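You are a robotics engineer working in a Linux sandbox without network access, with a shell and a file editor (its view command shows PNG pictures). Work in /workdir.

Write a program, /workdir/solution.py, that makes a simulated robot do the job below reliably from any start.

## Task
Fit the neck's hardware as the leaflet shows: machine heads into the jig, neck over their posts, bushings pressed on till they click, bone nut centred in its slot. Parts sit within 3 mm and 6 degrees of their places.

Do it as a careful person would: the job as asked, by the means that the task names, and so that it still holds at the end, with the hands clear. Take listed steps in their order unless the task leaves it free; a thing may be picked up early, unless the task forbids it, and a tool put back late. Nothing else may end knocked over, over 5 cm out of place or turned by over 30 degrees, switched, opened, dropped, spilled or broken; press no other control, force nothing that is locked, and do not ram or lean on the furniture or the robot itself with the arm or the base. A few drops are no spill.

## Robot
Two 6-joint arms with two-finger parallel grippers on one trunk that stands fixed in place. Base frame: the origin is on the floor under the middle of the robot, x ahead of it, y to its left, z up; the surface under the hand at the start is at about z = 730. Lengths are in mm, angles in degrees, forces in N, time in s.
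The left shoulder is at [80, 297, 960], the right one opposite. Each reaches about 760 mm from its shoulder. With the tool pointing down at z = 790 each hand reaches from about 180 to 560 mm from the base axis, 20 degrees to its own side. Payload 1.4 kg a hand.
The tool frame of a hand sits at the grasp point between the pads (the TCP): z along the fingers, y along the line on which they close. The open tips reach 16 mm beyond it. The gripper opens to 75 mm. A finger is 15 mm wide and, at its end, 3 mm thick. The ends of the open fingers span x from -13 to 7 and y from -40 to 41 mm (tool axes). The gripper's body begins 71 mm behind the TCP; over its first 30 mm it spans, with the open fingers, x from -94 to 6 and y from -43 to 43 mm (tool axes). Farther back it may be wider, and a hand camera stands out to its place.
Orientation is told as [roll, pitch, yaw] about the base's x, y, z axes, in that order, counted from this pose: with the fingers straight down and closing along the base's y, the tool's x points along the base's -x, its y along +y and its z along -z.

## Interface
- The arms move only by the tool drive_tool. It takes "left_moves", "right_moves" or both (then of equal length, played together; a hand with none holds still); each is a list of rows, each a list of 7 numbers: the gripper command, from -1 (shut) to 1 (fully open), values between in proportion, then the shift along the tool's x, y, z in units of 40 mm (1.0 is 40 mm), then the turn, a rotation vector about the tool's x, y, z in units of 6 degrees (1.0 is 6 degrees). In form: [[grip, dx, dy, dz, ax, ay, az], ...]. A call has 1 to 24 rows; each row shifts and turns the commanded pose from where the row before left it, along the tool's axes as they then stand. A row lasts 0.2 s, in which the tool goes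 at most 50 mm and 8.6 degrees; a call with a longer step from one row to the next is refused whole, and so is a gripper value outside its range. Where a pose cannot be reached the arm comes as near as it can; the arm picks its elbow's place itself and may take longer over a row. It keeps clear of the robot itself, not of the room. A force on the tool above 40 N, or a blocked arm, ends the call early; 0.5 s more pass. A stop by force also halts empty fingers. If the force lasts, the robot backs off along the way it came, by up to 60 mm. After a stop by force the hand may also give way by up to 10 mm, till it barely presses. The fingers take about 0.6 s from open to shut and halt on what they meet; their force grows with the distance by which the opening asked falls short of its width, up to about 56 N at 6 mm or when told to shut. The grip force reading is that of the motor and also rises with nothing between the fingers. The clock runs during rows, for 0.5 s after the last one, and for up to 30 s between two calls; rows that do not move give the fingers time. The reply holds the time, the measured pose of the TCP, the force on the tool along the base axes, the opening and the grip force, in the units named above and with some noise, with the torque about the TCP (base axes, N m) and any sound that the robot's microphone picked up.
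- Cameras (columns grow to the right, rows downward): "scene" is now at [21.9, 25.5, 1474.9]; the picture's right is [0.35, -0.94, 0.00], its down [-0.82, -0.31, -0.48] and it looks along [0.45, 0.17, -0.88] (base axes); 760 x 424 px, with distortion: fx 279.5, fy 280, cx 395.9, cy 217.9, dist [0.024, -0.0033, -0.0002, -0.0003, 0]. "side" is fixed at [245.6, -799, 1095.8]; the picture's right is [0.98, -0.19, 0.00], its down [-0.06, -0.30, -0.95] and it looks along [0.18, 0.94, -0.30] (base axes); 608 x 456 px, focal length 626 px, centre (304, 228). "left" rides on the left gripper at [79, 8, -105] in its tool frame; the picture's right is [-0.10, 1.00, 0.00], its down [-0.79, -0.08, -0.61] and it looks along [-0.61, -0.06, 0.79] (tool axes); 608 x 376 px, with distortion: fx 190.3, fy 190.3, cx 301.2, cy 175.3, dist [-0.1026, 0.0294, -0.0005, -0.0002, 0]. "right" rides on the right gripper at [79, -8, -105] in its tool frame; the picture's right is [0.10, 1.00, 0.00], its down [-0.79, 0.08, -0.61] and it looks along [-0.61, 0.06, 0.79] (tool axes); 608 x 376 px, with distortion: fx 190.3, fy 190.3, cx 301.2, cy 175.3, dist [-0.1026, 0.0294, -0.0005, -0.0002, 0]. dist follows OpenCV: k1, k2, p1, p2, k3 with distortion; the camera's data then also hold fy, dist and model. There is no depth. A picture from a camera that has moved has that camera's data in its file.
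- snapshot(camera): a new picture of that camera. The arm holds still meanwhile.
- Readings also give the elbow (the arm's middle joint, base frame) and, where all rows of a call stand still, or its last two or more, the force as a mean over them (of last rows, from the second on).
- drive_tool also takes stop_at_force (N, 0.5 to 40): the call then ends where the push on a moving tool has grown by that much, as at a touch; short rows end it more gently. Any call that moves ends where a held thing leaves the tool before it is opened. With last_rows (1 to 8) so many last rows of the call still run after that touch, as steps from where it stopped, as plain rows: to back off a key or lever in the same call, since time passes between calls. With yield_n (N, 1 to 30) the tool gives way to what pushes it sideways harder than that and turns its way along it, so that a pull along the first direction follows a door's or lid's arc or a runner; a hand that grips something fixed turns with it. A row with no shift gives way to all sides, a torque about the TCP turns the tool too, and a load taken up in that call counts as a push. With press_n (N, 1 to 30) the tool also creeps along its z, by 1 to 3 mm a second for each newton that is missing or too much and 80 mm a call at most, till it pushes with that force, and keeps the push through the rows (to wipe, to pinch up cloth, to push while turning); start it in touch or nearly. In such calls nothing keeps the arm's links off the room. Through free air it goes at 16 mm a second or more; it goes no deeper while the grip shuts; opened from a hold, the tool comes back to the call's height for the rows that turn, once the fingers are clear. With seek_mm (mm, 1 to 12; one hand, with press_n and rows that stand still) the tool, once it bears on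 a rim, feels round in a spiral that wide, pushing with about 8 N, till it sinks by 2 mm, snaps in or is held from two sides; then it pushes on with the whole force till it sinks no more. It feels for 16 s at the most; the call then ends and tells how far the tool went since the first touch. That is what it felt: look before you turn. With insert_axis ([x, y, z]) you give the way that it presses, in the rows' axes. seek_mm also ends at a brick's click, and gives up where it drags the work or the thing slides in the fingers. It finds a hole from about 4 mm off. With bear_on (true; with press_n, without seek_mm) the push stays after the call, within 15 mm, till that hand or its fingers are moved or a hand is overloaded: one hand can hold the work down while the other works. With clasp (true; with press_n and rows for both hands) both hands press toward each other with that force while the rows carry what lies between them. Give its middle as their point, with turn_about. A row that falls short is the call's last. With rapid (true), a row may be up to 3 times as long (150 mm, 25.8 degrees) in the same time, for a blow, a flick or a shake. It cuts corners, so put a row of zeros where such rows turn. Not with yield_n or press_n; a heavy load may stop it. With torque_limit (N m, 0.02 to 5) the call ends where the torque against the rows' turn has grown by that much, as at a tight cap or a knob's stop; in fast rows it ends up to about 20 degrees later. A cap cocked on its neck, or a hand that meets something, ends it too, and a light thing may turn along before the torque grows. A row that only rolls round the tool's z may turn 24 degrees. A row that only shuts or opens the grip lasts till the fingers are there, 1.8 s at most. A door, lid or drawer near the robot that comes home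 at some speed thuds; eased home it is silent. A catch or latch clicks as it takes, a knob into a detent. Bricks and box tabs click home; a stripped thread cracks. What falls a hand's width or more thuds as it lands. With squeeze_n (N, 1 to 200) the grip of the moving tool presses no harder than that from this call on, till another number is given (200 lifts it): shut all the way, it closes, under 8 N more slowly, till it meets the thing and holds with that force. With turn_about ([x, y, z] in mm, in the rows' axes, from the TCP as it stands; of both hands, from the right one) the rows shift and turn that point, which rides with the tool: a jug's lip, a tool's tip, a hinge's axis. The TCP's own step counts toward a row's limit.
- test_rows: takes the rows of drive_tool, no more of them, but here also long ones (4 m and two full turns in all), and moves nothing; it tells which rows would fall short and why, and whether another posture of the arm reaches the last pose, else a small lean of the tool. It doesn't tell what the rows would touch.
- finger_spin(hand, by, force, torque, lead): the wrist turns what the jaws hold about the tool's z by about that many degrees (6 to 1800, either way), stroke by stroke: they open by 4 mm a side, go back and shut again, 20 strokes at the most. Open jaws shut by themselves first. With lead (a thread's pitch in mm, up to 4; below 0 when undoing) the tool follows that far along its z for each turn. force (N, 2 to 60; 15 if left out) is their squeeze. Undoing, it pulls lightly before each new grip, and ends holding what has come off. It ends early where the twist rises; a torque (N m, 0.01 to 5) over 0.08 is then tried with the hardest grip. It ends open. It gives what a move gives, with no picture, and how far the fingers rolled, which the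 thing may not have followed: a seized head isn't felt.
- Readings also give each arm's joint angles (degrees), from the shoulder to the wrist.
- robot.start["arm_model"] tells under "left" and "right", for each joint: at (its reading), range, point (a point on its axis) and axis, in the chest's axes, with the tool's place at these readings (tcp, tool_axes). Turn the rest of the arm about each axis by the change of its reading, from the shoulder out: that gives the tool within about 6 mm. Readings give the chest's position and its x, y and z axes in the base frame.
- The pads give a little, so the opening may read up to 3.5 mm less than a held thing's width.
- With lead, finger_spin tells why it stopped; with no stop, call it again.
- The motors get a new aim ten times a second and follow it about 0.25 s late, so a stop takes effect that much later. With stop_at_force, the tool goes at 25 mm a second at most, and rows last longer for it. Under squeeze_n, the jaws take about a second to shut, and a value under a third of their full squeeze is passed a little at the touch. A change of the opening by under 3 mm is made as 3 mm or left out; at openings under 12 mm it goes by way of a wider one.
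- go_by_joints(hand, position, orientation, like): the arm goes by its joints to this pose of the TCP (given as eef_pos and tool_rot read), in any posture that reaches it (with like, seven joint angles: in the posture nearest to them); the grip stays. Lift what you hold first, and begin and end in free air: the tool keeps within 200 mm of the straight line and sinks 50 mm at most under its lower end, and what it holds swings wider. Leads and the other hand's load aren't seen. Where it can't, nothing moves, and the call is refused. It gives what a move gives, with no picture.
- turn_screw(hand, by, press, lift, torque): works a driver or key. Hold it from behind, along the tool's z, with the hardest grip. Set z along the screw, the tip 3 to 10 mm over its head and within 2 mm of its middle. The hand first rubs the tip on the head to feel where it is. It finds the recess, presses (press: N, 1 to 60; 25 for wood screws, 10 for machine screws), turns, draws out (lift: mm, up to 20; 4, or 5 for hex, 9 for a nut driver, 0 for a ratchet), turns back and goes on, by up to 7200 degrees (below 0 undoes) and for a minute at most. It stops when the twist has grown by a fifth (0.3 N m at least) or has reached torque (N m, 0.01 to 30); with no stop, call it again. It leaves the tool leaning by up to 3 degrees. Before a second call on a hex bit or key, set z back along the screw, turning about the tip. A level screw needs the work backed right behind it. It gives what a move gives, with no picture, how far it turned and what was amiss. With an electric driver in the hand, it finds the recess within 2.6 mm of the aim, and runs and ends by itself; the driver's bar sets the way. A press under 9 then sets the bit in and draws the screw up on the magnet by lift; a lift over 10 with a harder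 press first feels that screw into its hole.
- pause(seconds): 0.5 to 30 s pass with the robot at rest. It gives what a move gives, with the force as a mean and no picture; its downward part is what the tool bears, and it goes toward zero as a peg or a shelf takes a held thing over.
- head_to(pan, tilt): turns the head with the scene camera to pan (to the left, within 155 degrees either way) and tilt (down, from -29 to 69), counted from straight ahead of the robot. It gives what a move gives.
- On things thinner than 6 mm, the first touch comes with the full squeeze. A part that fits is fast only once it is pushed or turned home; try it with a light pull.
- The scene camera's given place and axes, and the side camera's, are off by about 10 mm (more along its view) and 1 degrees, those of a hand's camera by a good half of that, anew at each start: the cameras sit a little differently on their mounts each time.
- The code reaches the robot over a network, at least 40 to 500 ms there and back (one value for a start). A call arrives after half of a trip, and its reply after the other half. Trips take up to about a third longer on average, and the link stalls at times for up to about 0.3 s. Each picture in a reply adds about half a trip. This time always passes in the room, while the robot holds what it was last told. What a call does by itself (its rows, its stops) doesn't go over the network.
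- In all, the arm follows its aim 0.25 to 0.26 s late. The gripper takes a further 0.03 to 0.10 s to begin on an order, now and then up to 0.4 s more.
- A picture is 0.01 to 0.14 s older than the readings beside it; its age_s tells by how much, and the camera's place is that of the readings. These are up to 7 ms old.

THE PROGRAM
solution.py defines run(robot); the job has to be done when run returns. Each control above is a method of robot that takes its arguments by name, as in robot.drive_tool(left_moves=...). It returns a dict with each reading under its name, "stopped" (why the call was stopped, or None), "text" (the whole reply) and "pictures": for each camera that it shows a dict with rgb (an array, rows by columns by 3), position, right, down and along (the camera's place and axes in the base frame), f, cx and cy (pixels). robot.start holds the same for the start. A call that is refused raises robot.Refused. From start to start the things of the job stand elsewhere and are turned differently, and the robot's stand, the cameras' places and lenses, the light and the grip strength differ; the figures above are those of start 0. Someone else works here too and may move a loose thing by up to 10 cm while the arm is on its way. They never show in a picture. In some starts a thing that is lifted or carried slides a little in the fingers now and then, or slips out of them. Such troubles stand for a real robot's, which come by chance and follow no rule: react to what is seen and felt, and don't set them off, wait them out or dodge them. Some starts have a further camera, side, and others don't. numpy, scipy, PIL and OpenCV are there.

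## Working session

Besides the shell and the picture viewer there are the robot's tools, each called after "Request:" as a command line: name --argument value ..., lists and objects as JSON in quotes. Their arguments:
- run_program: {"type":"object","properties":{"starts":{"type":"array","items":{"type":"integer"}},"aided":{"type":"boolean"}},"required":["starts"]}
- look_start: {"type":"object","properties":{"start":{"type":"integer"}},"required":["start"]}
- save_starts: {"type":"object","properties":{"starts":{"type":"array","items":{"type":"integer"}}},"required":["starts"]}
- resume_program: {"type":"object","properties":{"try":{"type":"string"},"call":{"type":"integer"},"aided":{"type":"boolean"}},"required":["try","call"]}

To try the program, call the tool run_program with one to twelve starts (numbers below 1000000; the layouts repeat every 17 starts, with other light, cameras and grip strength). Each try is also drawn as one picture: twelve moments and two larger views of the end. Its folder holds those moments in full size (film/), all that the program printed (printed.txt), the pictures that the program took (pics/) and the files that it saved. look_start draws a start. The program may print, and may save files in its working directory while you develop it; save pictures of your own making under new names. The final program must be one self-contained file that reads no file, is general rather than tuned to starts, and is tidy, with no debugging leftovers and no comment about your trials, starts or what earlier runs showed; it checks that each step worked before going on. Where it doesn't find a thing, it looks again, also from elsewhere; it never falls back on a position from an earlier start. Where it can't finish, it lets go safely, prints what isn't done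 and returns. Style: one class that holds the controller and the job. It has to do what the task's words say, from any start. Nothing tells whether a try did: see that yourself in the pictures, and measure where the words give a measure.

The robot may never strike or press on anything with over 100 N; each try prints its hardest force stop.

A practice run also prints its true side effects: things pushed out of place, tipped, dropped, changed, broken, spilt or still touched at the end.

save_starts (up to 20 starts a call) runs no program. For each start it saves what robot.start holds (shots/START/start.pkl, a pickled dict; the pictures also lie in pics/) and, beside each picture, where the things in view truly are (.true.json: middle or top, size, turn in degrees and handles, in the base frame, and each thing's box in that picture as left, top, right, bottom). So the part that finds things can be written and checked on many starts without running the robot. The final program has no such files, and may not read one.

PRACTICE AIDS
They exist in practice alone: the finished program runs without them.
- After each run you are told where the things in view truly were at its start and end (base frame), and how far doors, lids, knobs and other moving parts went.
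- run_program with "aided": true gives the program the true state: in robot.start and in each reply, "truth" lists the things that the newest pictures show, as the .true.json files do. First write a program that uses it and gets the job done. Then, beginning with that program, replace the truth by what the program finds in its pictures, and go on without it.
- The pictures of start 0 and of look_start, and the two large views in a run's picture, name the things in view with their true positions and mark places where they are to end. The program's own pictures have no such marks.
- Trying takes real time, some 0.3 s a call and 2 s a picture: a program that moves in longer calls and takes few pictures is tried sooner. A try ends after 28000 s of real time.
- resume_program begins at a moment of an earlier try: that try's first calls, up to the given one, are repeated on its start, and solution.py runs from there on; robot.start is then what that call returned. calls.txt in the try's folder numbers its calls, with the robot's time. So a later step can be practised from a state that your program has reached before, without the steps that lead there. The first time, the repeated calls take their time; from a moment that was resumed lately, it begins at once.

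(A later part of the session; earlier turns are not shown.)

```bash
cd /workdir && for s in 19 25; do awk '/PLAN bush/{c++} c>=1' runs/026_start$s/log.txt | grep -v "match boar" | sed '/MARK press/q' | tail -22 | cut -c1-150; echo; done; awk '/PLAN bush/{c++} c>=3' runs/026_start29/log.txt | grep -v "match boar" | sed '/push 28/q' | tail -42 | cut -c1-170
```

```text
    moved 3 short [-0.16  0.15 -0.24  0.17 -0.06  0.09] [ 0.7 -1.2 -0.4] F [-0.9, -1.2, 0.6]
VIEW 76 right t=559.5 call=292 cpu=77 [585.9 -76.5 817.0 y28 t37]
    match bass10 unseen
      bass10 False [96.5 -208.4 14.9 y-1.4 l0.1] err [-0.6  0.2  0.4] true bass [607.0, -61.0, 772.0] y-92.0 l0
    match bush19 [0.96] [43.] surp 0.3 [ 0.08  0.04 -0.08 -0.41  0.3   0.03]
      bush19 True [97.9 -206.7 59.6 y-16.2 l0.6] err [-0.1  0.3  0.6] true bras [592.0, -57.0, 803.0] y74.0 l2
    trim 0.9 -> [-0.11  0.23] yaw -0.01 2 kicks [1.1 1.6 1.3 1.9 1.3 1.2]
    moved 11 short [ 0.12  1.89  0.96 -2.25  0.33  0.01] [ -1.8  -0.7 -19.8] F [-3.2, -0.8, 5.3]
    moved 4 short [-0.1   0.31 -0.49  0.25 -0.01 -0.01] [ 1.2 -0.6 -0.6] F [-1.2, -1.0, 0.1]
    moved 3 short [-0.11  0.08  0.01 -0.26 -0.25 -0.3 ] [ 0.9 -0.3 -0.3] F [-0.1, -0.7, -0.7]
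VIEW 77 right t=571.2 call=298 cpu=77 [586.9 -76.7 817.0 y27 t37]
    match bass10 unseen
      bass10 False [96.6 -208.5 14.9 y-1.4 l0.1] err [-0.5 -0.9  0.5] true bass [607.0, -60.0, 772.0] y-92.0 l0
    match bush19 [1.] [43.] surp 0.3 [ 0.08  0.05 -0.08 -0.45  0.32  0.02]
      bush19 True [98.7 -206.3 59.0 y-16.6 l0.3] err [-0.3 -0.3  0. ] true bras [593.0, -56.0, 803.0] y73.0 l2
    trim 1.1 -> [-1.16  0.18] yaw -0.21 8 kicks [1.5 1.6 1.4 1.4 1.2 1.2]
    moved 10 short [-0.05  1.12  0.72 -0.11 -0.    0.02] [ -5.9  -3.2 -14.8] F [-0.7, -1.5, 5.0]
   release bush19 on bass10 [7.8 3.8 29.9 y-15.3 l1.4] w 13.4
    fingers 28 -> 27.5
    moved 6 short [-0.02  0.02 -0.04  0.25 -0.02 -0.02] [-0.7 -0.5 -0.5] F [0.6, -0.1, 0.5]
CARRIED bush19 True
MARK press call=309 t=590.5

    moved 3 short [-0.07 -0.    0.22 -0.17 -0.29 -0.04] [-0.4  0.1 -1.1] F [1.7, -0.9, -0.4]
VIEW 87 left t=796.5 call=385 cpu=95 [613.6 46.4 818.2 y-18 t40]
    match bass9 unseen
      bass9 False [78.3 -207.5 14.9 y-3.3 l0.0] err [0.2 0.6 0.5] true bass [638.0, 39.0, 772.0] y-94.0 l0
    match bush18 [0.98] [37.] surp 0.2 [-0.08 -0.04 -0.03 -0.06  0.18  0.04]
      bush18 True [80.1 -209.1 59.9 y-18.2 l0.6] err [ 0.1 -0.1 -0.1] true bras [624.0, 41.0, 804.0] y72.0 l1
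    trim 0.5 -> [0.11 0.65] yaw -0.28 0 kicks [1.3 1.  1.2 1.2 1.7 1.2]
    moved 10 short [-0.15  1.94  0.47 -1.41 -0.3   0.01] [ -2.    1.8 -20.3] F [-1.1, 1.2, 7.9]
    moved 4 short [-0.07  0.05 -0.75  0.34  0.01 -0.01] [ 2.2 -0.2  3.5] F [0.5, 0.5, -0.3]
    moved 2 short [-0.03  0.17  0.02  0.05  0.17  0.18] [-0.3  0.9 -1.9] F [1.8, -0.5, -0.4]
VIEW 88 left t=805.5 call=389 cpu=95 [615.1 45.2 819.0 y-18 t41]
    match bass9 unseen
      bass9 False [78.3 -207.7 14.9 y-3.3 l0.0] err [0.2 0.4 0.5] true bass [638.0, 39.0, 772.0] y-94.0 l0
    match bush18 [0.93] [37.] surp 0.1 [-0.05 -0.01  0.02  0.02  0.07  0.03]
      bush18 True [82.3 -209.1 61.2 y-18.5 l0.9] err [ 0.3 -1.   0.2] true bras [626.0, 42.0, 805.0] y72.0 l1
    trim 0.4 -> [-0.32 -0.17] yaw 0.27 0 kicks [1.3 1.  1.2 1.2 1.7 1.2]
    moved 11 short [-0.05  1.37 -0.09  0.93 -0.1   0.01] [ -6.1   3.2 -15.7] F [-1.6, 0.9, 2.5]
   release bush18 on bass9 [7.8 -2.9 30.6 y-15.2 l1.9] w 13.4
    fingers 28 -> 27.5
    moved 6 short [ 0.05 -0.13 -0.16  0.4   0.1  -0.01] [-0.5 -0.1  1.6] F [0.1, -0.1, -1.1]
CARRIED bush18 True
MARK press call=392 t=814.5

VIEW 104 left t=876.9 call=452 cpu=94 [498.8 -24.7 836.2 y-43 t26]
    match bass12 [0.79] [29.] surp 0.3 [ 0.27  0.04  0.01  0.03 -0.02  0.17]
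      bass12 True [116.5 -280.6 15.2 y1.6 l0.1] err [-0.5 -0.2  0.7] true bass [527.0, -32.0, 772.0] y-89.0 l0
    match bush15 [0.37] [35.] surp 0.3 [ 0.05 -0.01 -0.16  0.03  0.14  0.01]
    match bush15 [0.59] [35.] surp 0.8 [ 1.26 -0.16 -1.68  0.27  4.36  0.23]
      bush15 False [118.2 -284.6 78.7 y-43.7 l0.6] err [-0.8  0.4  0.7] true bras [513.0, -35.0, 822.0] y46.0 l2
    match bush15 [0.37] [35.] surp 0.3 [ 0.05 -0.01 -0.16  0.03  0.14  0.01]
    match bush15 [0.71] [33.] surp 1.0 [ 5.96 -0.79 -4.51  0.55  0.65  0.74]
      bush15 True [122.0 -289.3 74.3 y-42.9 l0.8] err [ 3.  -4.4 -3.7] true bras [513.0, -35.0, 822.0] y46.0 l2
    moved 7 short [ 0.03 -0.4   0.97 -0.26  0.07 -0.11] [-2.4  1.8 -1.4] F [1.0, -0.8, -0.8]
VIEW 105 left t=880.5 call=454 cpu=95 [497.5 -19.4 822.7 y-43 t27]
    match bass12 [0.78] [24.] surp 0.4 [ 0.1  -0.05  0.03  0.   -0.05 -0.09]
      bass12 True [116.7 -280.6 15.2 y1.4 l0.1] err [-0.3 -0.2  0.7] true bass [527.0, -32.0, 772.0] y-89.0 l0
    match bush15 [0.71] [33.] surp 0.5 [ 1.98 -0.3  -1.14 -0.35 -1.23  0.26]
      bush15 True [121.1 -285.4 59.5 y-43.2 l2.3] err [ 5.  -6.3 -4.5] true bras [510.0, -29.0, 808.0] y46.0 l2
    trim 5.1 -> [0.19 0.04] yaw 0.05 4 kicks [1.2 1.1 0.8 1.7 2.  1.3]
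VIEW 106 left t=887.4 call=459 cpu=96 [494.1 -16.6 821.7 y-44 t26]
    match bass12 [0.75] [22.] surp 0.4 [-0.02  0.04 -0.01 -0.01 -0.09 -0.25]
      bass12 True [116.7 -280.5 15.2 y1.2 l0.2] err [-0.3 -0.1  0.7] true bass [527.0, -32.0, 772.0] y-89.0 l0
    match bush15 [0.68] [32.] surp 0.2 [ 0.58 -0.12 -0.36 -0.1  -0.38  0.07]
      bush15 True [118.6 -282.3 58.2 y-43.6 l1.7] err [ 5.5 -7.2 -4.8] true bras [507.0, -25.0, 807.0] y45.0 l2
    trim 1.1 -> [-0.19  0.37] yaw -0.25 7 kicks [1.9 1.1 0.8 1.  2.1 1.3]
    moved 10 short [ 0.02  0.15  0.72 -1.28 -0.    0.  ] [ 0.6 -0.7 -3.8] F [1.3, -0.4, 4.1]
   release bush15 on bass12 [-1.4 1.3 18.6 y-44.7 l0.5] w 13.4
    fingers 28 -> 27.5
    moved 6 short [-0.02 -0.1   0.14 -0.14 -0.08 -0.  ] [ 0.1 -0.1  0.3] F [1.0, -0.9, 0.0]
CARRIED bush15 True
MARK press call=469 t=906.1
    moved 22 short [-0.08 -0.32  0.67 -0.76  0.18  0.01] [-0.3  0.8 -1.5] F [-0.1, 1.1, 0.5]
    moved 21 short [-0.06  0.09  0.01  0.24  0.03 -0.31] [-0.6 -1.4 -1. ] F [-2.1, -1.1, -0.7]
VIEW 107 right t=919.8 call=475 cpu=97 [500.7 -22.6 836.1 y30 t20]
    moved 3 short [ 0.05 -0.7   1.08 -0.54  0.03 -0.02] [-1.6 -0.6  1.2] F [1.4, 0.5, -0.3]
VIEW 108 right t=923.0 call=477 cpu=97 [506.0 -20.7 814.9 y30 t22]
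    trim 2.0 -> [-0.47  0.24] yaw 0.01 3 kicks [0.9 1.4 1.2 1.1 1.4 1.2]
    moved 8 short [ 0.04  0.53 -0.72  1.41  0.02  0.  ] [-3.1 -1.6 -2.1] F [-0.6, -0.6, 0.4]
   push 25 [30. 56. 64. 38. 88.  3.] [504.1 -22.5 799.2 y30 t21] moved [-0.96 -0.27 -1.52 -0.07  0.08  0.03] clicks 2
    moved 5 short [ 0.05 -0.24 -0.01  0.06  0.    0.07] [0.1 0.6 2.1] F [2.5, 2.1, -0.1]
    moved 2 short [ 0.12  0.09 -0.31  0.3   0.01  0.1 ] [-0.5  1.1  0.5] F [0.3, -0.3, -0.5]
VIEW 109 right t=938.4 call=485 cpu=98 [504.9 -22.5 815.6 y30 t22]
    trim 0.2 -> [0.05 0.17] yaw 0.04 0 kicks [0.9 1.4 1.2 1.1 1.4 1.2]
    moved 8 short [ 0.02  0.19 -0.2   0.33  0.    0.  ] [-0.8 -0.3 -0.9] F [1.1, 0.7, -0.2]
   push 28 [30. 55. 65. 37. 87.  3.] [501.2 -24.0 798.0 y30 t20] moved [-0.11 -0.89 -0.44  0.03 -0.04 -0.07] clicks 2
```

```bash
cd /workdir && ls && wc -l src/* && cat src/a_geom.py src/b_shapes.py
```

```text
base.py
core.py
crop.py
dev
dump.py
fing.py
finger.pkl
fit1.py
fit2.py
g.pkl
geo.py
hv.pkl
kin.py
mk.py
mk.sh
mont.py
old
ortho.py
pics
plot.py
poses.pkl
poses2.pkl
rep.py
runs
shots
solution.py
src
src_old
start0
t.py
t2.py
tab.py
v
vis.py
  102 src/a_geom.py
  207 src/b_shapes.py
  176 src/c_image.py
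   56 src/c_kinds.py
  277 src/d_state.py
  246 src/e_motion.py
  166 src/f_find.py
   94 src/g_plan.py
  325 src/h_job.py
 1649 total
"""Fits the hardware of a guitar neck: machine heads, neck, bushings and nut.

Every thing is a set of convex solids whose edges are matched to the pictures. One Kalman filter
holds the places of all things together with the errors of the arms and cameras. The arms are
commanded joint by joint, with their friction and softness allowed for.
Lengths are in mm and forces in N; poses are 4 x 4 matrices, or arrays of them.
"""
from types import SimpleNamespace

import cv2
import numpy as np
from scipy.spatial import ConvexHull
from scipy.spatial.transform import Rotation

DEG = np.pi / 180
ALONG, UP = np.eye(3)[1:]
SKEW = np.cross(np.eye(3)[:, None], np.eye(3)).transpose(0, 2, 1)


# ------------------------------------------------------------------ rigid motions

def turn(vector):
    """Rotation matrix of a rotation vector."""
    angle = np.linalg.norm(vector, axis=-1)[..., None, None] + 1e-12
    k = np.einsum("...i,ijk->...jk", vector, SKEW) / angle
    return np.eye(3) + np.sin(angle) * k + (1 - np.cos(angle)) * k @ k


def about(axis, degrees):
    return turn(np.multiply.outer(np.multiply(degrees, DEG), axis))


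def pose(at=(0, 0, 0), axes=np.eye(3)):
    out = np.zeros(np.broadcast_shapes(np.shape(at)[:-1], axes.shape[:-2]) + (4, 4))
    out[..., :3, :3], out[..., :3, 3], out[..., 3, 3] = axes, at, 1
    return out


def flat(x=0.0, y=0.0, z=0.0, yaw=0.0):
    """An upright pose; yaw in degrees."""
    return pose((x, y, z), about(UP, yaw))


def invert(t):
    return np.linalg.inv(t)


def carry(t, points):
    shift = t[..., :3, 3] if np.ndim(points) == 1 else t[..., None, :3, 3]
    return np.asarray(points, float) @ t[..., :3, :3].swapaxes(-1, -2) + shift


def twist(six):
    """Pose of a shift followed by a rotation vector."""
    return pose(six[..., :3], turn(six[..., 3:]))


def untwist(t):
    vector = Rotation.from_matrix(t[..., :3, :3].reshape(-1, 3, 3)).as_rotvec()
    return np.concatenate([t[..., :3, 3], vector.reshape(t.shape[:-2] + (3,))], -1)


def gap(goal, now):
    """Shift and rotation vector from one pose to another, along their common parent's axes."""
    return untwist(pose(goal[..., :3, 3] - now[..., :3, 3],
                        goal[..., :3, :3] @ now[..., :3, :3].swapaxes(-1, -2)))


def adjoint(t):
    """Turns a small twist of a frame into the same motion told in the frame's parent."""
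    out = np.kron(np.eye(2), t[:3, :3])
    out[:3, 3:] = np.tensordot(t[:3, 3], SKEW, 1) @ t[:3, :3]
    return out


def yaw_of(t):
    return np.arctan2(t[..., 1, 0], t[..., 0, 0]) / DEG


def lean_of(t):
    return np.arccos(np.clip(t[..., 2, 2], -1, 1)) / DEG


def wrap(degrees):
    return (degrees + 180) % 360 - 180


def spread(shift, angle):
    """Six standard deviations from mm and degrees, each one number or three."""
    return np.r_[np.ones(3) * shift, np.ones(3) * angle * DEG]


def attitude(yaw, tilt):
    """Tool axes with a level closing line: fingers tilted away from the camera, then turned."""
    return about(UP, yaw) @ about(-ALONG, tilt) @ np.diag([-1.0, 1.0, -1.0])


def holding(point, pad, axes):
    """Tool poses with these axes that bring the point `pad` of the tool to a point."""
    return pose(point - axes @ pad, axes)


# ------------------------------------------------------------------ shapes of the things

COLOURS = {
    "unknown": (np.nan,) * 3, "table": (225, 190, 140), "felt": (75, 125, 95),
    "ply": (230, 190, 125), "ply side": (105, 80, 45), "steel": (180, 185, 190),
    "black": (50, 50, 55), "cork": (215, 155, 95), "cork side": (125, 85, 50),
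    "maple": (230, 190, 105), "maple side": (125, 95, 40), "rosewood": (110, 80, 68),
    "rosewood side": (55, 35, 22), "hole": (55, 40, 22), "bone": (235, 235, 228),
    "ivory": (240, 235, 205),
    "chrome": (225, 225, 220), "mirror": (105, 125, 100), "brass": (170, 135, 50)}
MATERIALS = list(COLOURS)
PALETTE = np.array(list(COLOURS.values()), float)
GLEAM = PALETTE * [[0.015 * (name == "brass")] for name in MATERIALS]   # how its brightness varies

BOARD_HALF = (165.0, 370.0)
TABLE_HEIGHT, BOARD_THICKNESS, STAND_HEIGHT, NECK_BLOCKS = 730.0, 9.0, 8.0, 14.0
POST_ROW, POST_PITCH, POST_HEIGHT = 21.0, 37.0, 37.0
POCKET_FLOOR, POCKET_RIM = 15.0, 21.0
HOUSING_HEIGHT = 11.0
STOCK_THICKNESS, SHANK_LENGTH = 14.0, 6.0
NUT_SLOT = (0.0, 91.7, 20.0)

# The outline of a finger: tool z, outer y, back edge x, inner y (y counted from the pad).
FINGER = np.array([
    (15, 2.79, -7.2, 0.20), (12, 3.46, -9.9, 0.19), (8, 4.23, -13.5, 0.20), (3, 5.13, -18.0, 0.20),
    (-3, 6.14, -23.0, 0.48), (-10, 7.41, -28.8, 0.81), (-18, 10.36, -35.1, 1.43),
    (-27, 14.23, -42.0, 2.04), (-36, 17.97, -48.8, 2.59), (-44, 21.32, -54.8, 3.07)])
FINGER_FRONT, FINGER_TIP = 5.85, 16.0


def box(x0, x1, y0, y1, corner=0.0):
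    (x0, x1), (y0, y1), c = sorted((x0, x1)), sorted((y0, y1)), corner
    if not c:
        return [(x0, y0), (x1, y0), (x1, y1), (x0, y1)]
    return [(x0 + c, y0), (x1 - c, y0), (x1, y0 + c), (x1, y1 - c),
            (x1 - c, y1), (x0 + c, y1), (x0, y1 - c), (x0, y0 + c)]


def disc(x, y, radius, sides=14):
    angle = np.arange(sides) * 2 * np.pi / sides
    radius *= 2 / (1 + np.cos(np.pi / sides))
    return np.c_[x + radius * np.cos(angle), y + radius * np.sin(angle)]


def prism(outline, low, high, top, side=None, edges="top bottom upright", step=3.0):
    """A convex solid over an anticlockwise outline, with points along the named edges."""
    outline = np.array(outline, float)
    count = len(outline)
    lower, upper = (np.c_[outline, np.full(count, z)] for z in (low, high))
    sides = np.cross(np.roll(lower, -1, 0) - lower, UP)
    normals = np.vstack([UP, -UP, sides / np.linalg.norm(sides, axis=1, keepdims=True)])
    ends = {"top": (upper, np.roll(upper, -1, 0)), "bottom": (lower, np.roll(lower, -1, 0)),
            "upright": (lower, upper)}
    samples = []
    for name in edges.split():
        for a, b in zip(*ends[name]):
            length = np.linalg.norm(b - a)
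            n = max(1, round(length / step))
            samples += [np.r_[a + (b - a) * (i + 0.5) / n, (b - a) / n] for i in range(n)]
    return (np.c_[normals, (normals * np.vstack([upper[0], lower[0], lower])).sum(1)],
            [top] + [side or top] * (count + 1), samples, np.vstack([lower, upper]))


def hull(points, material):
    planes = np.unique(ConvexHull(points).equations.round(5), axis=0) * [1, 1, 1, -1]
    return planes, [material] * len(planes), [], np.array(points, float)


def shape(solids):
    """Joins solids: their planes, the planes' materials, edge points and edge pieces."""
    samples = np.array([s for solid in solids for s in solid[2]]).reshape(-1, 6)
    return SimpleNamespace(
        planes=np.vstack([solid[0] for solid in solids]),
        materials=np.array([MATERIALS.index(m) for solid in solids for m in solid[1]]),
        first=np.cumsum([0] + [len(solid[0]) for solid in solids[:-1]]),
        corners=np.vstack([solid[3] for solid in solids]),
        skin=np.vstack([(solid[3] + np.roll(solid[3], k, 0)) / 2 for solid in solids for k in (0, 1)]),
        points=samples[:, :3], pieces=samples[:, 3:])


def board_shape():
    x, y = BOARD_HALF
    return shape([prism(box(-x - 20, 3000, -3000, 3000), -30, -BOARD_THICKNESS, "table", edges=""),
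                  prism(box(-x, x, -y, y), -BOARD_THICKNESS, 0, "felt", "ply side", "top", 8)])


def jig_shape():
    """Origin under the middle of the pockets, y toward the heel."""
    solids = [prism(box(-48, 48, -75, 75, 3), 0, 12, "ply", "ply side", "top bottom", 5),
              prism(box(-36, 36, 70, 572), 0, 12, "ply", "ply side", "top bottom", 8),
              prism(box(-39, 39, -56, 56), 12, POCKET_FLOOR, "steel", edges="top", step=4),
              prism(box(-29, 29, 493.5, 553.5), 12, 26, "cork", "cork side", step=4)]
    near, far, half, wall = 11.55, 34.35, 10.4, 3.7
    walls = [(near - wall, near, -half, half), (near - wall, far + wall, -half - wall, -half),
             (near - wall, far + wall, half, half + wall), (far, far + wall, -1, half),
             (far, far + wall, -half, -9)]
    for side in (-1, 1):
        solids.append(prism(box(side * 29.5, side * 35.5, 507, 546), 12, 37.5, "black", step=4))
        solids += [prism(box(side * x0, side * x1, y + y0, y + y1), POCKET_FLOOR, POCKET_RIM, "black",
                         step=4) for y in (-POST_PITCH, 0, POST_PITCH) for x0, x1, y0, y1 in walls]
    return shape(solids)


def neck_shape():
    """Origin under the middle of the holes, y toward the heel."""
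    stock = [(4, -78), (35, -62), (37, 58), (24, 72), (-24, 72), (-37, 58), (-35, -52), (-30, -68.5)]
    rims = "top bottom"
    solids = [
        prism(stock, 0, STOCK_THICKNESS, "maple", "maple side", rims, 4),
        prism([(-24, 72), (24, 72), (21.5, 86), (-21.5, 86)], 0, STOCK_THICKNESS, "maple",
              "maple side", rims, 4),
        prism([(-21.5, 85.3), (21.5, 85.3), (28, 558.4), (-28, 558.4)], 8, 19.9, "maple side", edges=""),
        prism([(-21.55, 94.55), (21.55, 94.55), (28.05, 558.4), (-28.05, 558.4)], 19, 25, "rosewood",
              "rosewood side", "top", 8),
        prism(box(-21.6, 21.6, 85.2, 88.7), 19.9, 24.7, "rosewood", "rosewood side", rims, 4)]
    solids += [prism(disc(x, y, 5.0), STOCK_THICKNESS - 1, STOCK_THICKNESS + 0.02, "hole", edges="top")
               for x in (-POST_ROW, POST_ROW) for y in (-POST_PITCH, 0, POST_PITCH)]
    frets = 94.7 + 648.5 * (1 - 2 ** (-np.arange(23) / 12))
    solids += [prism(disc(0, frets[n - 1:n + 1].mean(), 3.2, 8), 24, 25.03, "bone", edges="top")
               for n in (3, 5, 7, 9, 15, 17, 19, 21)]
    return shape(solids)


def head_shape(shaft):
    """Origin under the post, x toward the key, whose shaft runs at y = shaft."""
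    return shape([
        prism(box(-8.2, 12.1, -9.2, 9.2), 0, 9.8, "chrome", "mirror", "top", 2.5),
        prism(disc(0, 0, 4.5, 8), 9.8, 15, "unknown", edges=""),
        prism(disc(0, 0, 2.85, 10), 15, POST_HEIGHT - 3, "mirror", edges="upright"),
        prism(disc(0, 0, 2.15, 8), POST_HEIGHT - 1.6, POST_HEIGHT - 0.1, "chrome", edges="top", step=2),
        prism(box(13, 27.5, shaft - 1.45, shaft + 1.45), 7.3, 8.3, "chrome", edges="top", step=2.5),
        prism(box(27.2, 40.8, shaft - 9.35, shaft + 9.35, 1.9), 7.4, 8.1, "ivory", edges="top bottom", step=2.5)])


def bushing_shape():
    """Origin in the middle of the shank's end."""
    return shape([prism(disc(0, 0, 4.7), 0, SHANK_LENGTH, "brass", edges="bottom upright", step=2),
                  prism(disc(0, 0, 7.03, 18), SHANK_LENGTH, 9.65, "brass", edges="top bottom"),
                  prism(disc(0, 0, 2.82, 12), 9, 9.67, "hole", edges="top")])


def nut_shape():
    """Origin in the middle of the underside, x along its length."""
    return shape([prism(box(-21.5, 21.5, -2.5, 2.5), 0, 10, "chrome", "mirror", "top", 2.5)])


def stand_shape(name):
    """What a part is laid out on, in that part's frame."""
    outlines = {"bushing": [disc(0, 0, 4.5)], "nut": [box(-13, 13, -8, 8)],
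                "neck": [box(-30, 30, -30, 30), box(-30, 30, 495, 555)]}[name]
    return shape([prism(outline, -NECK_BLOCKS, 0, "cork") for outline in outlines])


def gripper_shape(opening, grow=0.0, with_camera=False):
    """Fingers and body in the tool frame, the fingers grown by a margin."""
    outline = np.vstack([(FINGER_TIP, 2.6, -6.5, 0.2), FINGER, (-58, 28, -100, 3)])
    solids = [prism(box(-100, 8, -48, 48), -100, -58, "unknown", edges="")]
    if with_camera:
        solids.append(prism(box(8, 106, -24, 24), -150, -102, "unknown", edges=""))
    for side in (-1, 1):
        for part in (outline[[0, 4, 6]], outline[[6, 10]], outline[10:]):
            points = [(x, side * (opening / 2 + y), z + grow) for z, outer, back, inner in part
                      for x in (FINGER_FRONT + grow, back - grow) for y in (inner - grow, outer + grow)]
            solids.append(hull(points, "unknown"))
    return shape(solids)


def cast(scene, origin, rays):
    """How far along each ray the (shape, pose) pairs are first hit, and on which material."""
    depth, material = np.full(len(rays), np.inf), np.zeros(len(rays), int)
    for form, place in scene:
        start, way = carry(invert(place), origin), rays @ place[:3, :3]
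        way[np.abs(way) < 1e-9] = 1e-9
        ends = (np.array([form.corners.min(0), form.corners.max(0)])[:, None] - start) / way
        near = np.flatnonzero(ends.min(0).max(1) < np.minimum(ends.max(0).min(1), depth))
        if not len(near):
            continue
        slope = (way[near] @ form.planes[:, :3].T).astype("f4")
        slope[np.abs(slope) < 1e-7] = 1e-7
        reach = (form.planes[:, 3] - form.planes[:, :3] @ start).astype("f4") / slope
        inward = np.where(slope < 0, reach, -np.inf)
        enter = np.maximum.reduceat(inward, form.first, 1)
        leave = np.minimum.reduceat(np.where(slope > 0, reach, np.inf), form.first, 1)
        first = np.where((enter < leave) & (enter > 0), enter, np.inf).min(1)
        hit = first < depth[near]
        depth[near[hit]] = first[hit]
        material[near[hit]] = form.materials[np.abs(inward[hit] - first[hit, None]).argmin(1)]
    return depth, material


def distance(form, points):
    """Lower bound of each point's distance from a shape; below zero inside."""
    outside = points.astype("f4") @ form.planes[:, :3].T.astype("f4") - form.planes[:, 3].astype("f4")
    return np.maximum.reduceat(outside, form.first, -1).min(-1)


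def grid_of(x, y):
    return np.stack(np.broadcast_arrays(x, y[:, None], 0.0), -1)


def heights(scene, points):
    """Height and material of a scene's top, over or under each point."""
    eye = UP * 20000
    depth, material = cast(scene, eye, (points.reshape(-1, 3) * [1, 1, 0] - eye) / eye[2])
    return (eye[2] - depth).reshape(points.shape[:-1]), material.reshape(points.shape[:-1])
```

```bash
cd /workdir && cat src/c_image.py src/c_kinds.py
```

```text
# ------------------------------------------------------------------ pictures

GREEN, RED, PALE, YELLOW = np.array([(-1, 1.5, -0.5), (1, -0.3, 0), (0, 0, 1), (1, 0, -1)], "f4")


def project(lens, points):
    """Pixels of points given in the camera's frame."""
    x, y = (points[..., i] / np.maximum(points[..., 2], 1e-3) for i in (0, 1))
    k1, k2, p1, p2, k3 = lens.get("dist", np.zeros(5))
    r = np.minimum(x * x + y * y, 12)
    bend = 1 + r * (k1 + r * (k2 + r * k3))
    u = x * bend + 2 * p1 * x * y + p2 * (r + 2 * x * x)
    v = y * bend + p1 * (r + 2 * y * y) + 2 * p2 * x * y
    return np.stack([lens["f"] * u + lens["cx"], lens.get("fy", lens["f"]) * v + lens["cy"]], -1)


def in_picture(lens, points, margin=3):
    pixels = project(lens, points)
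    size = np.array(lens["rgb"].shape[1::-1])
    return ((points[..., 2] > 15) & (np.hypot(points[..., 0], points[..., 1]) < 2.2 * points[..., 2])
            & (pixels > margin).all(-1) & (pixels < size - 1 - margin).all(-1))


def camera_pose(lens):
    axes = np.array([lens["right"], lens["down"], lens["along"]], float).T
    return pose(lens["position"], Rotation.from_matrix(axes).as_matrix())


def showing_edges(lens, form, place, scene):
    """The edge points of a shape that show in a picture, and the step in colour across each.

    The shape's place and those in the scene are given in the camera's frame."""
    points = carry(place, form.points)
    across = np.cross(points, form.pieces @ place[:3, :3].T)[:, :2]
    size = np.linalg.norm(across, axis=1)
    facing = size > 0.2 * np.linalg.norm(points, axis=1) * np.linalg.norm(form.pieces, axis=1)
    i = np.flatnonzero(in_picture(lens, points) & facing)
    rays = points[i] / points[i, 2:]
    pixel = np.c_[across[i] / size[i, None], np.zeros(len(i))] / lens["f"]
    depth, material = cast(scene, np.zeros(3), np.vstack([rays + pixel * k for k in (1.2, -1.2, 0.15, -0.15)]))
    material = material.reshape(4, -1)
    colour = PALETTE[material]
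    wide, close = np.nan_to_num(colour[0] - colour[1]), np.nan_to_num(colour[2] - colour[3])
    strength = np.linalg.norm(close, axis=1)
    good = ((depth.reshape(4, -1)[2:].min(0) > points[i, 2] * 0.996 - 0.4) & (strength > 35)
            & (np.linalg.norm(close - wide, axis=1) < 0.5 * strength)
            & ((material != MATERIALS.index("mirror")).all(0) | (material == MATERIALS.index("chrome")).any(0)))
    gleam, wide = np.nan_to_num(GLEAM[material[:2, good]]), wide[good]
    steady = np.linalg.solve(np.eye(3) + np.einsum("sni,snj->nij", gleam, gleam), wide[..., None])[..., 0]
    steady *= ((steady * wide).sum(1) / ((steady ** 2).sum(1) + 1e-9))[:, None]
    return form.points[i[good]], form.pieces[i[good]], steady


def finger_edges(lens, place, opening):
    """Like showing_edges, for the outline of the two fingers."""
    z = np.linspace(14.5, -43, 48)
    outer, back, inner = (np.interp(-z, -FINGER[:, 0], FINGER[:, i]) for i in (1, 2, 3))
    front = np.full(len(z), FINGER_FRONT)
    points, pieces = [], []
    for side in (-1, 1):
        curves = [np.c_[x, side * (opening / 2 + y), z]
                  for x, y in ((front, outer), (back, inner), (front, inner))]
        out, rear, fore = (project(lens, carry(place, curve)) for curve in curves)
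        shown = [z < np.inf] + [(side * (a[:, 0] - np.interp(a[:, 1], b[:, 1], b[:, 0])) < -0.3)
                                & (a[:, 1] < out[-1, 1] - 8) for a, b in ((rear, fore), (fore, rear))]
        for curve, keep, way in zip(curves, shown, (side, -side, -side)):
            points.append(curve[keep])
            pieces.append(np.gradient(curve, axis=0)[keep] * way)
    points = np.vstack(points)
    return points, np.vstack(pieces), np.tile([-90.0, -110.0, -90.0], (len(points), 1))


def edge_motion(lens, place, points, pieces):
    """Pixels of edge points, their normals, lengths, and how they move with a twist of the shape."""
    seen = carry(place, points)
    pixels = project(lens, seen)
    slope = np.stack([project(lens, seen + axis * 0.02) - pixels for axis in place[:3, :3].T], 2) / 0.02
    along = np.einsum("nij,nj->ni", slope, pieces)
    length = np.linalg.norm(along, axis=1) + 1e-9
    normals = np.c_[-along[:, 1], along[:, 0]] / length[:, None]
    return pixels, normals, length, np.concatenate([slope, np.cross(points[:, None], slope)], 2)


def edge_offsets(image, pixels, normals, steps, reach):
    """How far along its normal each expected colour step is found, and how clearly (0 to 1)."""
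    offsets = np.arange(-reach - 1, reach + 1.01, 0.5)
    line = pixels[:, None] + normals[:, None] * offsets[None, :, None]
    sideways = normals[:, None, ::-1] * [1, -1]
    colours = sum(cv2.remap(image, (line + sideways * k).astype("f4"), None, cv2.INTER_LINEAR,
                            borderMode=cv2.BORDER_REPLICATE) for k in (-0.8, 0, 0.8)) / 3
    level = np.einsum("nkc,nc->nk", colours, steps / (steps ** 2).sum(1, keepdims=True))
    rise = (level[:, 4:] - level[:, :-4] + level[:, 3:-1] - level[:, 1:-3]) / 2
    offsets, before, here, after = offsets[3:-3], rise[:, :-2], rise[:, 1:-1], rise[:, 2:]
    peaks = np.where((here >= before) & (here > after), here, 0)
    best = (np.arange(len(pixels)),
            (np.minimum(peaks, 0.6) * np.exp(-0.5 * (offsets / reach) ** 2)).argmax(1))
    a, b, c = before[best], here[best], after[best]
    fine = 0.25 * np.clip((a - c) / np.minimum(a - 2 * b + c, -1e-6), -1, 1)
    return offsets[best[1]] + fine, np.clip((peaks[best] - 0.07) / 0.18, 0, 1)


def best_shift(image, pixels, normals, steps, motion):
    """Searches normally distributed unknowns for the values that lay edge points on their edges.

    motion tells how each point moves in the picture for one standard deviation of each unknown."""
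    random = np.random.RandomState(0)
    keep = random.permutation(len(pixels))[:220]
    pixels, motion = pixels[keep], motion[keep]
    wanted = (normals[:, :, None] * (steps / (steps ** 2).sum(1, keepdims=True))[:, None])[keep]
    wanted = wanted.reshape(-1, 6).astype("f4")
    mean, cover = np.zeros(motion.shape[2]), np.eye(motion.shape[2]) * 1.7
    for _ in range(12):
        scatter = np.sqrt(np.einsum("nik,kl,nil->", motion, cover, motion) / len(keep))
        blur = np.clip(scatter / 4, 0.8, 3.5)
        soft = cv2.GaussianBlur(image, (0, 0), blur)
        slopes = np.concatenate([cv2.Sobel(soft, -1, *way, ksize=1) for way in ((1, 0), (0, 1))], 2)
        slopes[[0, -1]] = slopes[:, [0, -1]] = 0
        tries = random.multivariate_normal(mean, cover, 1500)
        u, v = (np.clip(pixels[:, i] + tries @ motion[:, i].T + 0.5, 0, image.shape[1 - i] - 1).astype(int)
                for i in (0, 1))
        rise = np.einsum("snk,nk->sn", slopes[v, u], wanted) * np.hypot(blur, 1) * 1.25
        score = np.clip(rise, -0.1, 0.5).mean(1) - 0.002 * (tries ** 2).sum(1)
        best = tries[np.argsort(-score)[:80]]
        mean, cover = best.mean(0), np.cov(best.T) * 1.2
        if scatter < 1.2:
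            break
    return mean


def stamp(form, rest, cell, margin):
    """A shape in a resting pose as seen from above on the felt, and the place of that picture's corner."""
    corners = np.clip(carry(rest, form.corners), *np.percentile(carry(rest, form.points), [0, 100], axis=0))
    x, y = (np.arange(corners[:, i].min() - margin, corners[:, i].max() + margin, cell / 2) for i in (0, 1))
    colours = PALETTE[heights([(form, rest)], grid_of(x, y))[1]]
    colours = np.where(np.isnan(colours), COLOURS["felt"], colours).astype("f4")
    return cv2.GaussianBlur(colours, (0, 0), 1.5)[::2, ::2], (x[0], y[0])


def top_view(lens, image, frame, half, cell):
    """A picture laid out on the plane z = 0 of a frame that is given in the camera's frame."""
    x, y = (np.arange(-size, size, cell) for size in half)
    points = carry(frame, grid_of(x, y))
    top = cv2.remap(image.astype("f4"), project(lens, points).astype("f4"), None, cv2.INTER_LINEAR)
    top[~in_picture(lens, points)] = np.median(image[::8, ::8])
    return top


def felt_in(view, frame):
    """The pose of the board's green top in the plane z = 0 of a frame, or None."""
    cell, half = 5.0, np.array([700, 900])
    green = top_view(view.lens, view.image @ GREEN, frame, half, cell)
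    mask = cv2.medianBlur((green > max(12, 0.5 * np.percentile(green, 99))).astype("u1"), 3)
    mask = cv2.morphologyEx(mask, cv2.MORPH_CLOSE, np.ones((23, 23)))
    for outline in cv2.findContours(mask, cv2.RETR_EXTERNAL, cv2.CHAIN_APPROX_SIMPLE)[0]:
        middle, size, angle = cv2.minAreaRect(outline)
        if np.abs(np.sort(size) * cell / 2 - BOARD_HALF).max() < 25:
            angle += 90 * (size[0] > size[1])
            return flat(*(np.array(middle) * cell - half), yaw=(angle + 90) % 180 - 90)
    return None


def sightings(view, frame, half, cell, yaws, tint, stamps):
    """Where stamps match the top view of a picture, compared in one tint: (score, stamp, pose), best first."""
    image, found = view.image @ tint, []
    for yaw in yaws:
        top = top_view(view.lens, image, frame @ flat(yaw=yaw), half, cell)
        for number, (colours, corner) in enumerate(stamps):
            template = (colours @ tint).astype("f4")
            contrast = cv2.matchTemplate(top, template, cv2.TM_CCOEFF) / template.var() / template.size
            score = cv2.matchTemplate(top, template, cv2.TM_CCOEFF_NORMED) * np.clip(contrast / 0.4, 0, 1)
            for peak in np.argwhere((score > 0.35) & (score == cv2.dilate(score, np.ones((9, 9))))):
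                place = flat(yaw=yaw) @ flat(*(peak[::-1] * cell - half - corner))
                found.append((score[tuple(peak)], number, place))
    return sorted(found, key=lambda item: -item[0])


# ------------------------------------------------------------------ how each kind of part is handled

YAWS, TILTS = np.arange(24) * 15.0, np.arange(-10, 41, 5.0)
LEVEL_GRIPS = attitude(YAWS[:, None], TILTS)
FINGER_CORNER = np.array([FINGER_FRONT, 0, FINGER_TIP])


def kind(name, forms, hold, pad, axes=LEVEL_GRIPS, awkward=((TILTS - 12) / 14) ** 2, yaws=YAWS,
         turns=(0,), weight=0.0, recheck=1.5, **more):
    """hold, pad: the points of the part and of the tool that meet in a grip. axes, awkward: the grips'
    attitudes by yaw and tilt, and their cost. yaws: of grips that hold. turns: that change nothing.
    opening, width: of the fingers before and in a grip. give: how it can shift and turn between them.
    entry: the height over its seat at which it must be in line to within `aim`; home: the height under
    which it is in. level: of its showing top. likeness, share: how well its colours and edges must match."""
    return SimpleNamespace(name=name, forms=forms, hold=np.array(hold, float), pad=np.array(pad, float),
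                           grips=holding(np.array(hold, float), pad, axes), turns=np.isin(YAWS, turns),
                           awkward=np.where(np.isin(YAWS, yaws)[:, None], awkward, np.inf),
                           weight=weight, recheck=recheck, **more)


TREBLE, BASS = head_shape(5.0), head_shape(-5.0)
HEAD = kind("machine head", [TREBLE, BASS], (0, 0, 28), (0, 0, 8), recheck=4.0, opening=32, width=(3, 8),
            give=np.array([0.6, 0.1, 1, 0.1, 1, 0.7]), entry=6.0, aim=0.5, home=1.5, depth=2.5,
            tint=PALE, likeness=0.5, share=0.8, level=10.0, yaw_range=360)
BUSHING = kind("bushing", [bushing_shape()], (0, 0, 8.3), (1.5, 0, 11.5), turns=YAWS, opening=28, width=(11.5, 15),
               give=np.array([1, 0.2, 1, 0.5, 1, 0.7]), entry=18.0, aim=0.4, home=12.0, depth=2.0,
               tint=YELLOW, likeness=0.65, share=0.6, level=10.0, yaw_range=1)
NUT = kind("nut", [nut_shape()], (0, 0, 5.3), FINGER_CORNER, yaws=(0, 180), opening=22, width=(2.5, 6),
           give=np.array([1, 0.1, 1, 0.1, 1, 0.1]), entry=4.0, aim=0.35, home=2.6, depth=1.3,
           tint=PALE, likeness=0.6, share=0.8, level=10.0, yaw_range=180)
NECK_LEANS, NECK_TILTS = (grid.ravel() for grid in np.meshgrid(np.arange(0, 26, 5.0), (0, 8, 16)))
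NECK = kind("neck", [neck_shape()], (0, 246, 16), (0, 0, 2), yaws=(270,), weight=5.0, opening=75,
            axes=about(-ALONG, NECK_LEANS) @ attitude(YAWS[:, None], NECK_TILTS),
            awkward=(NECK_LEANS / 14) ** 2 + (NECK_TILTS / 20) ** 2,
            width=(40, 52), give=np.array([1, 0.3, 1, 0.5, 1, 0.7]), entry=26.0, aim=0.6, home=4.0, depth=3.0)

HEAD_SEATS = [(form, flat(side * POST_ROW, y, POCKET_FLOOR, 90 - 90 * side))
              for form, side in ((TREBLE, -1), (BASS, 1)) for y in (POST_PITCH, 0, -POST_PITCH)]
NECK_SEAT = flat(z=POCKET_FLOOR + HOUSING_HEIGHT)
BUSHING_SEAT = flat(z=HOUSING_HEIGHT + STOCK_THICKNESS - SHANK_LENGTH)
NUT_SEAT = flat(*NUT_SLOT)
SEATED = {HEAD.name: spread((0.7, 0.7, 0.15), (0.3, 0.3, 2)), NECK.name: spread((0.8, 0.8, 0.3), (0.05, 0.3, 0.2)),
          BUSHING.name: spread((0.2, 0.2, 2), (1, 1, 0)), NUT.name: spread((1, 0.2, 0.5), (1, 0.5, 0.5))}
ASIDES = np.array([(0, 0), (0, 0), (4, 0), (-4, 0), (0, 3), (0, -3), (7, 0), (-7, 0)])   # along, across the pads
JIG_GRIPS = holding(np.array([-25, POST_PITCH, POCKET_FLOOR + 1]), FINGER_CORNER, attitude(0, np.arange(20, 41, 5.0)))
EASY_REACH, MOST_PULL = 575.0, 41.0
RELAY_COST, TRIES = 2.0, 10
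PRESS_OPENING, PRESS_FORCES = 9.0, (25, 28, 31, 34, 34)


def cheapest(costs, count=60):
    """Indices of the lowest finite costs, in order."""
    order = np.argsort(costs, axis=None)[:count]
    return zip(*np.unravel_index(order[np.isfinite(costs.ravel()[order])], costs.shape))
```

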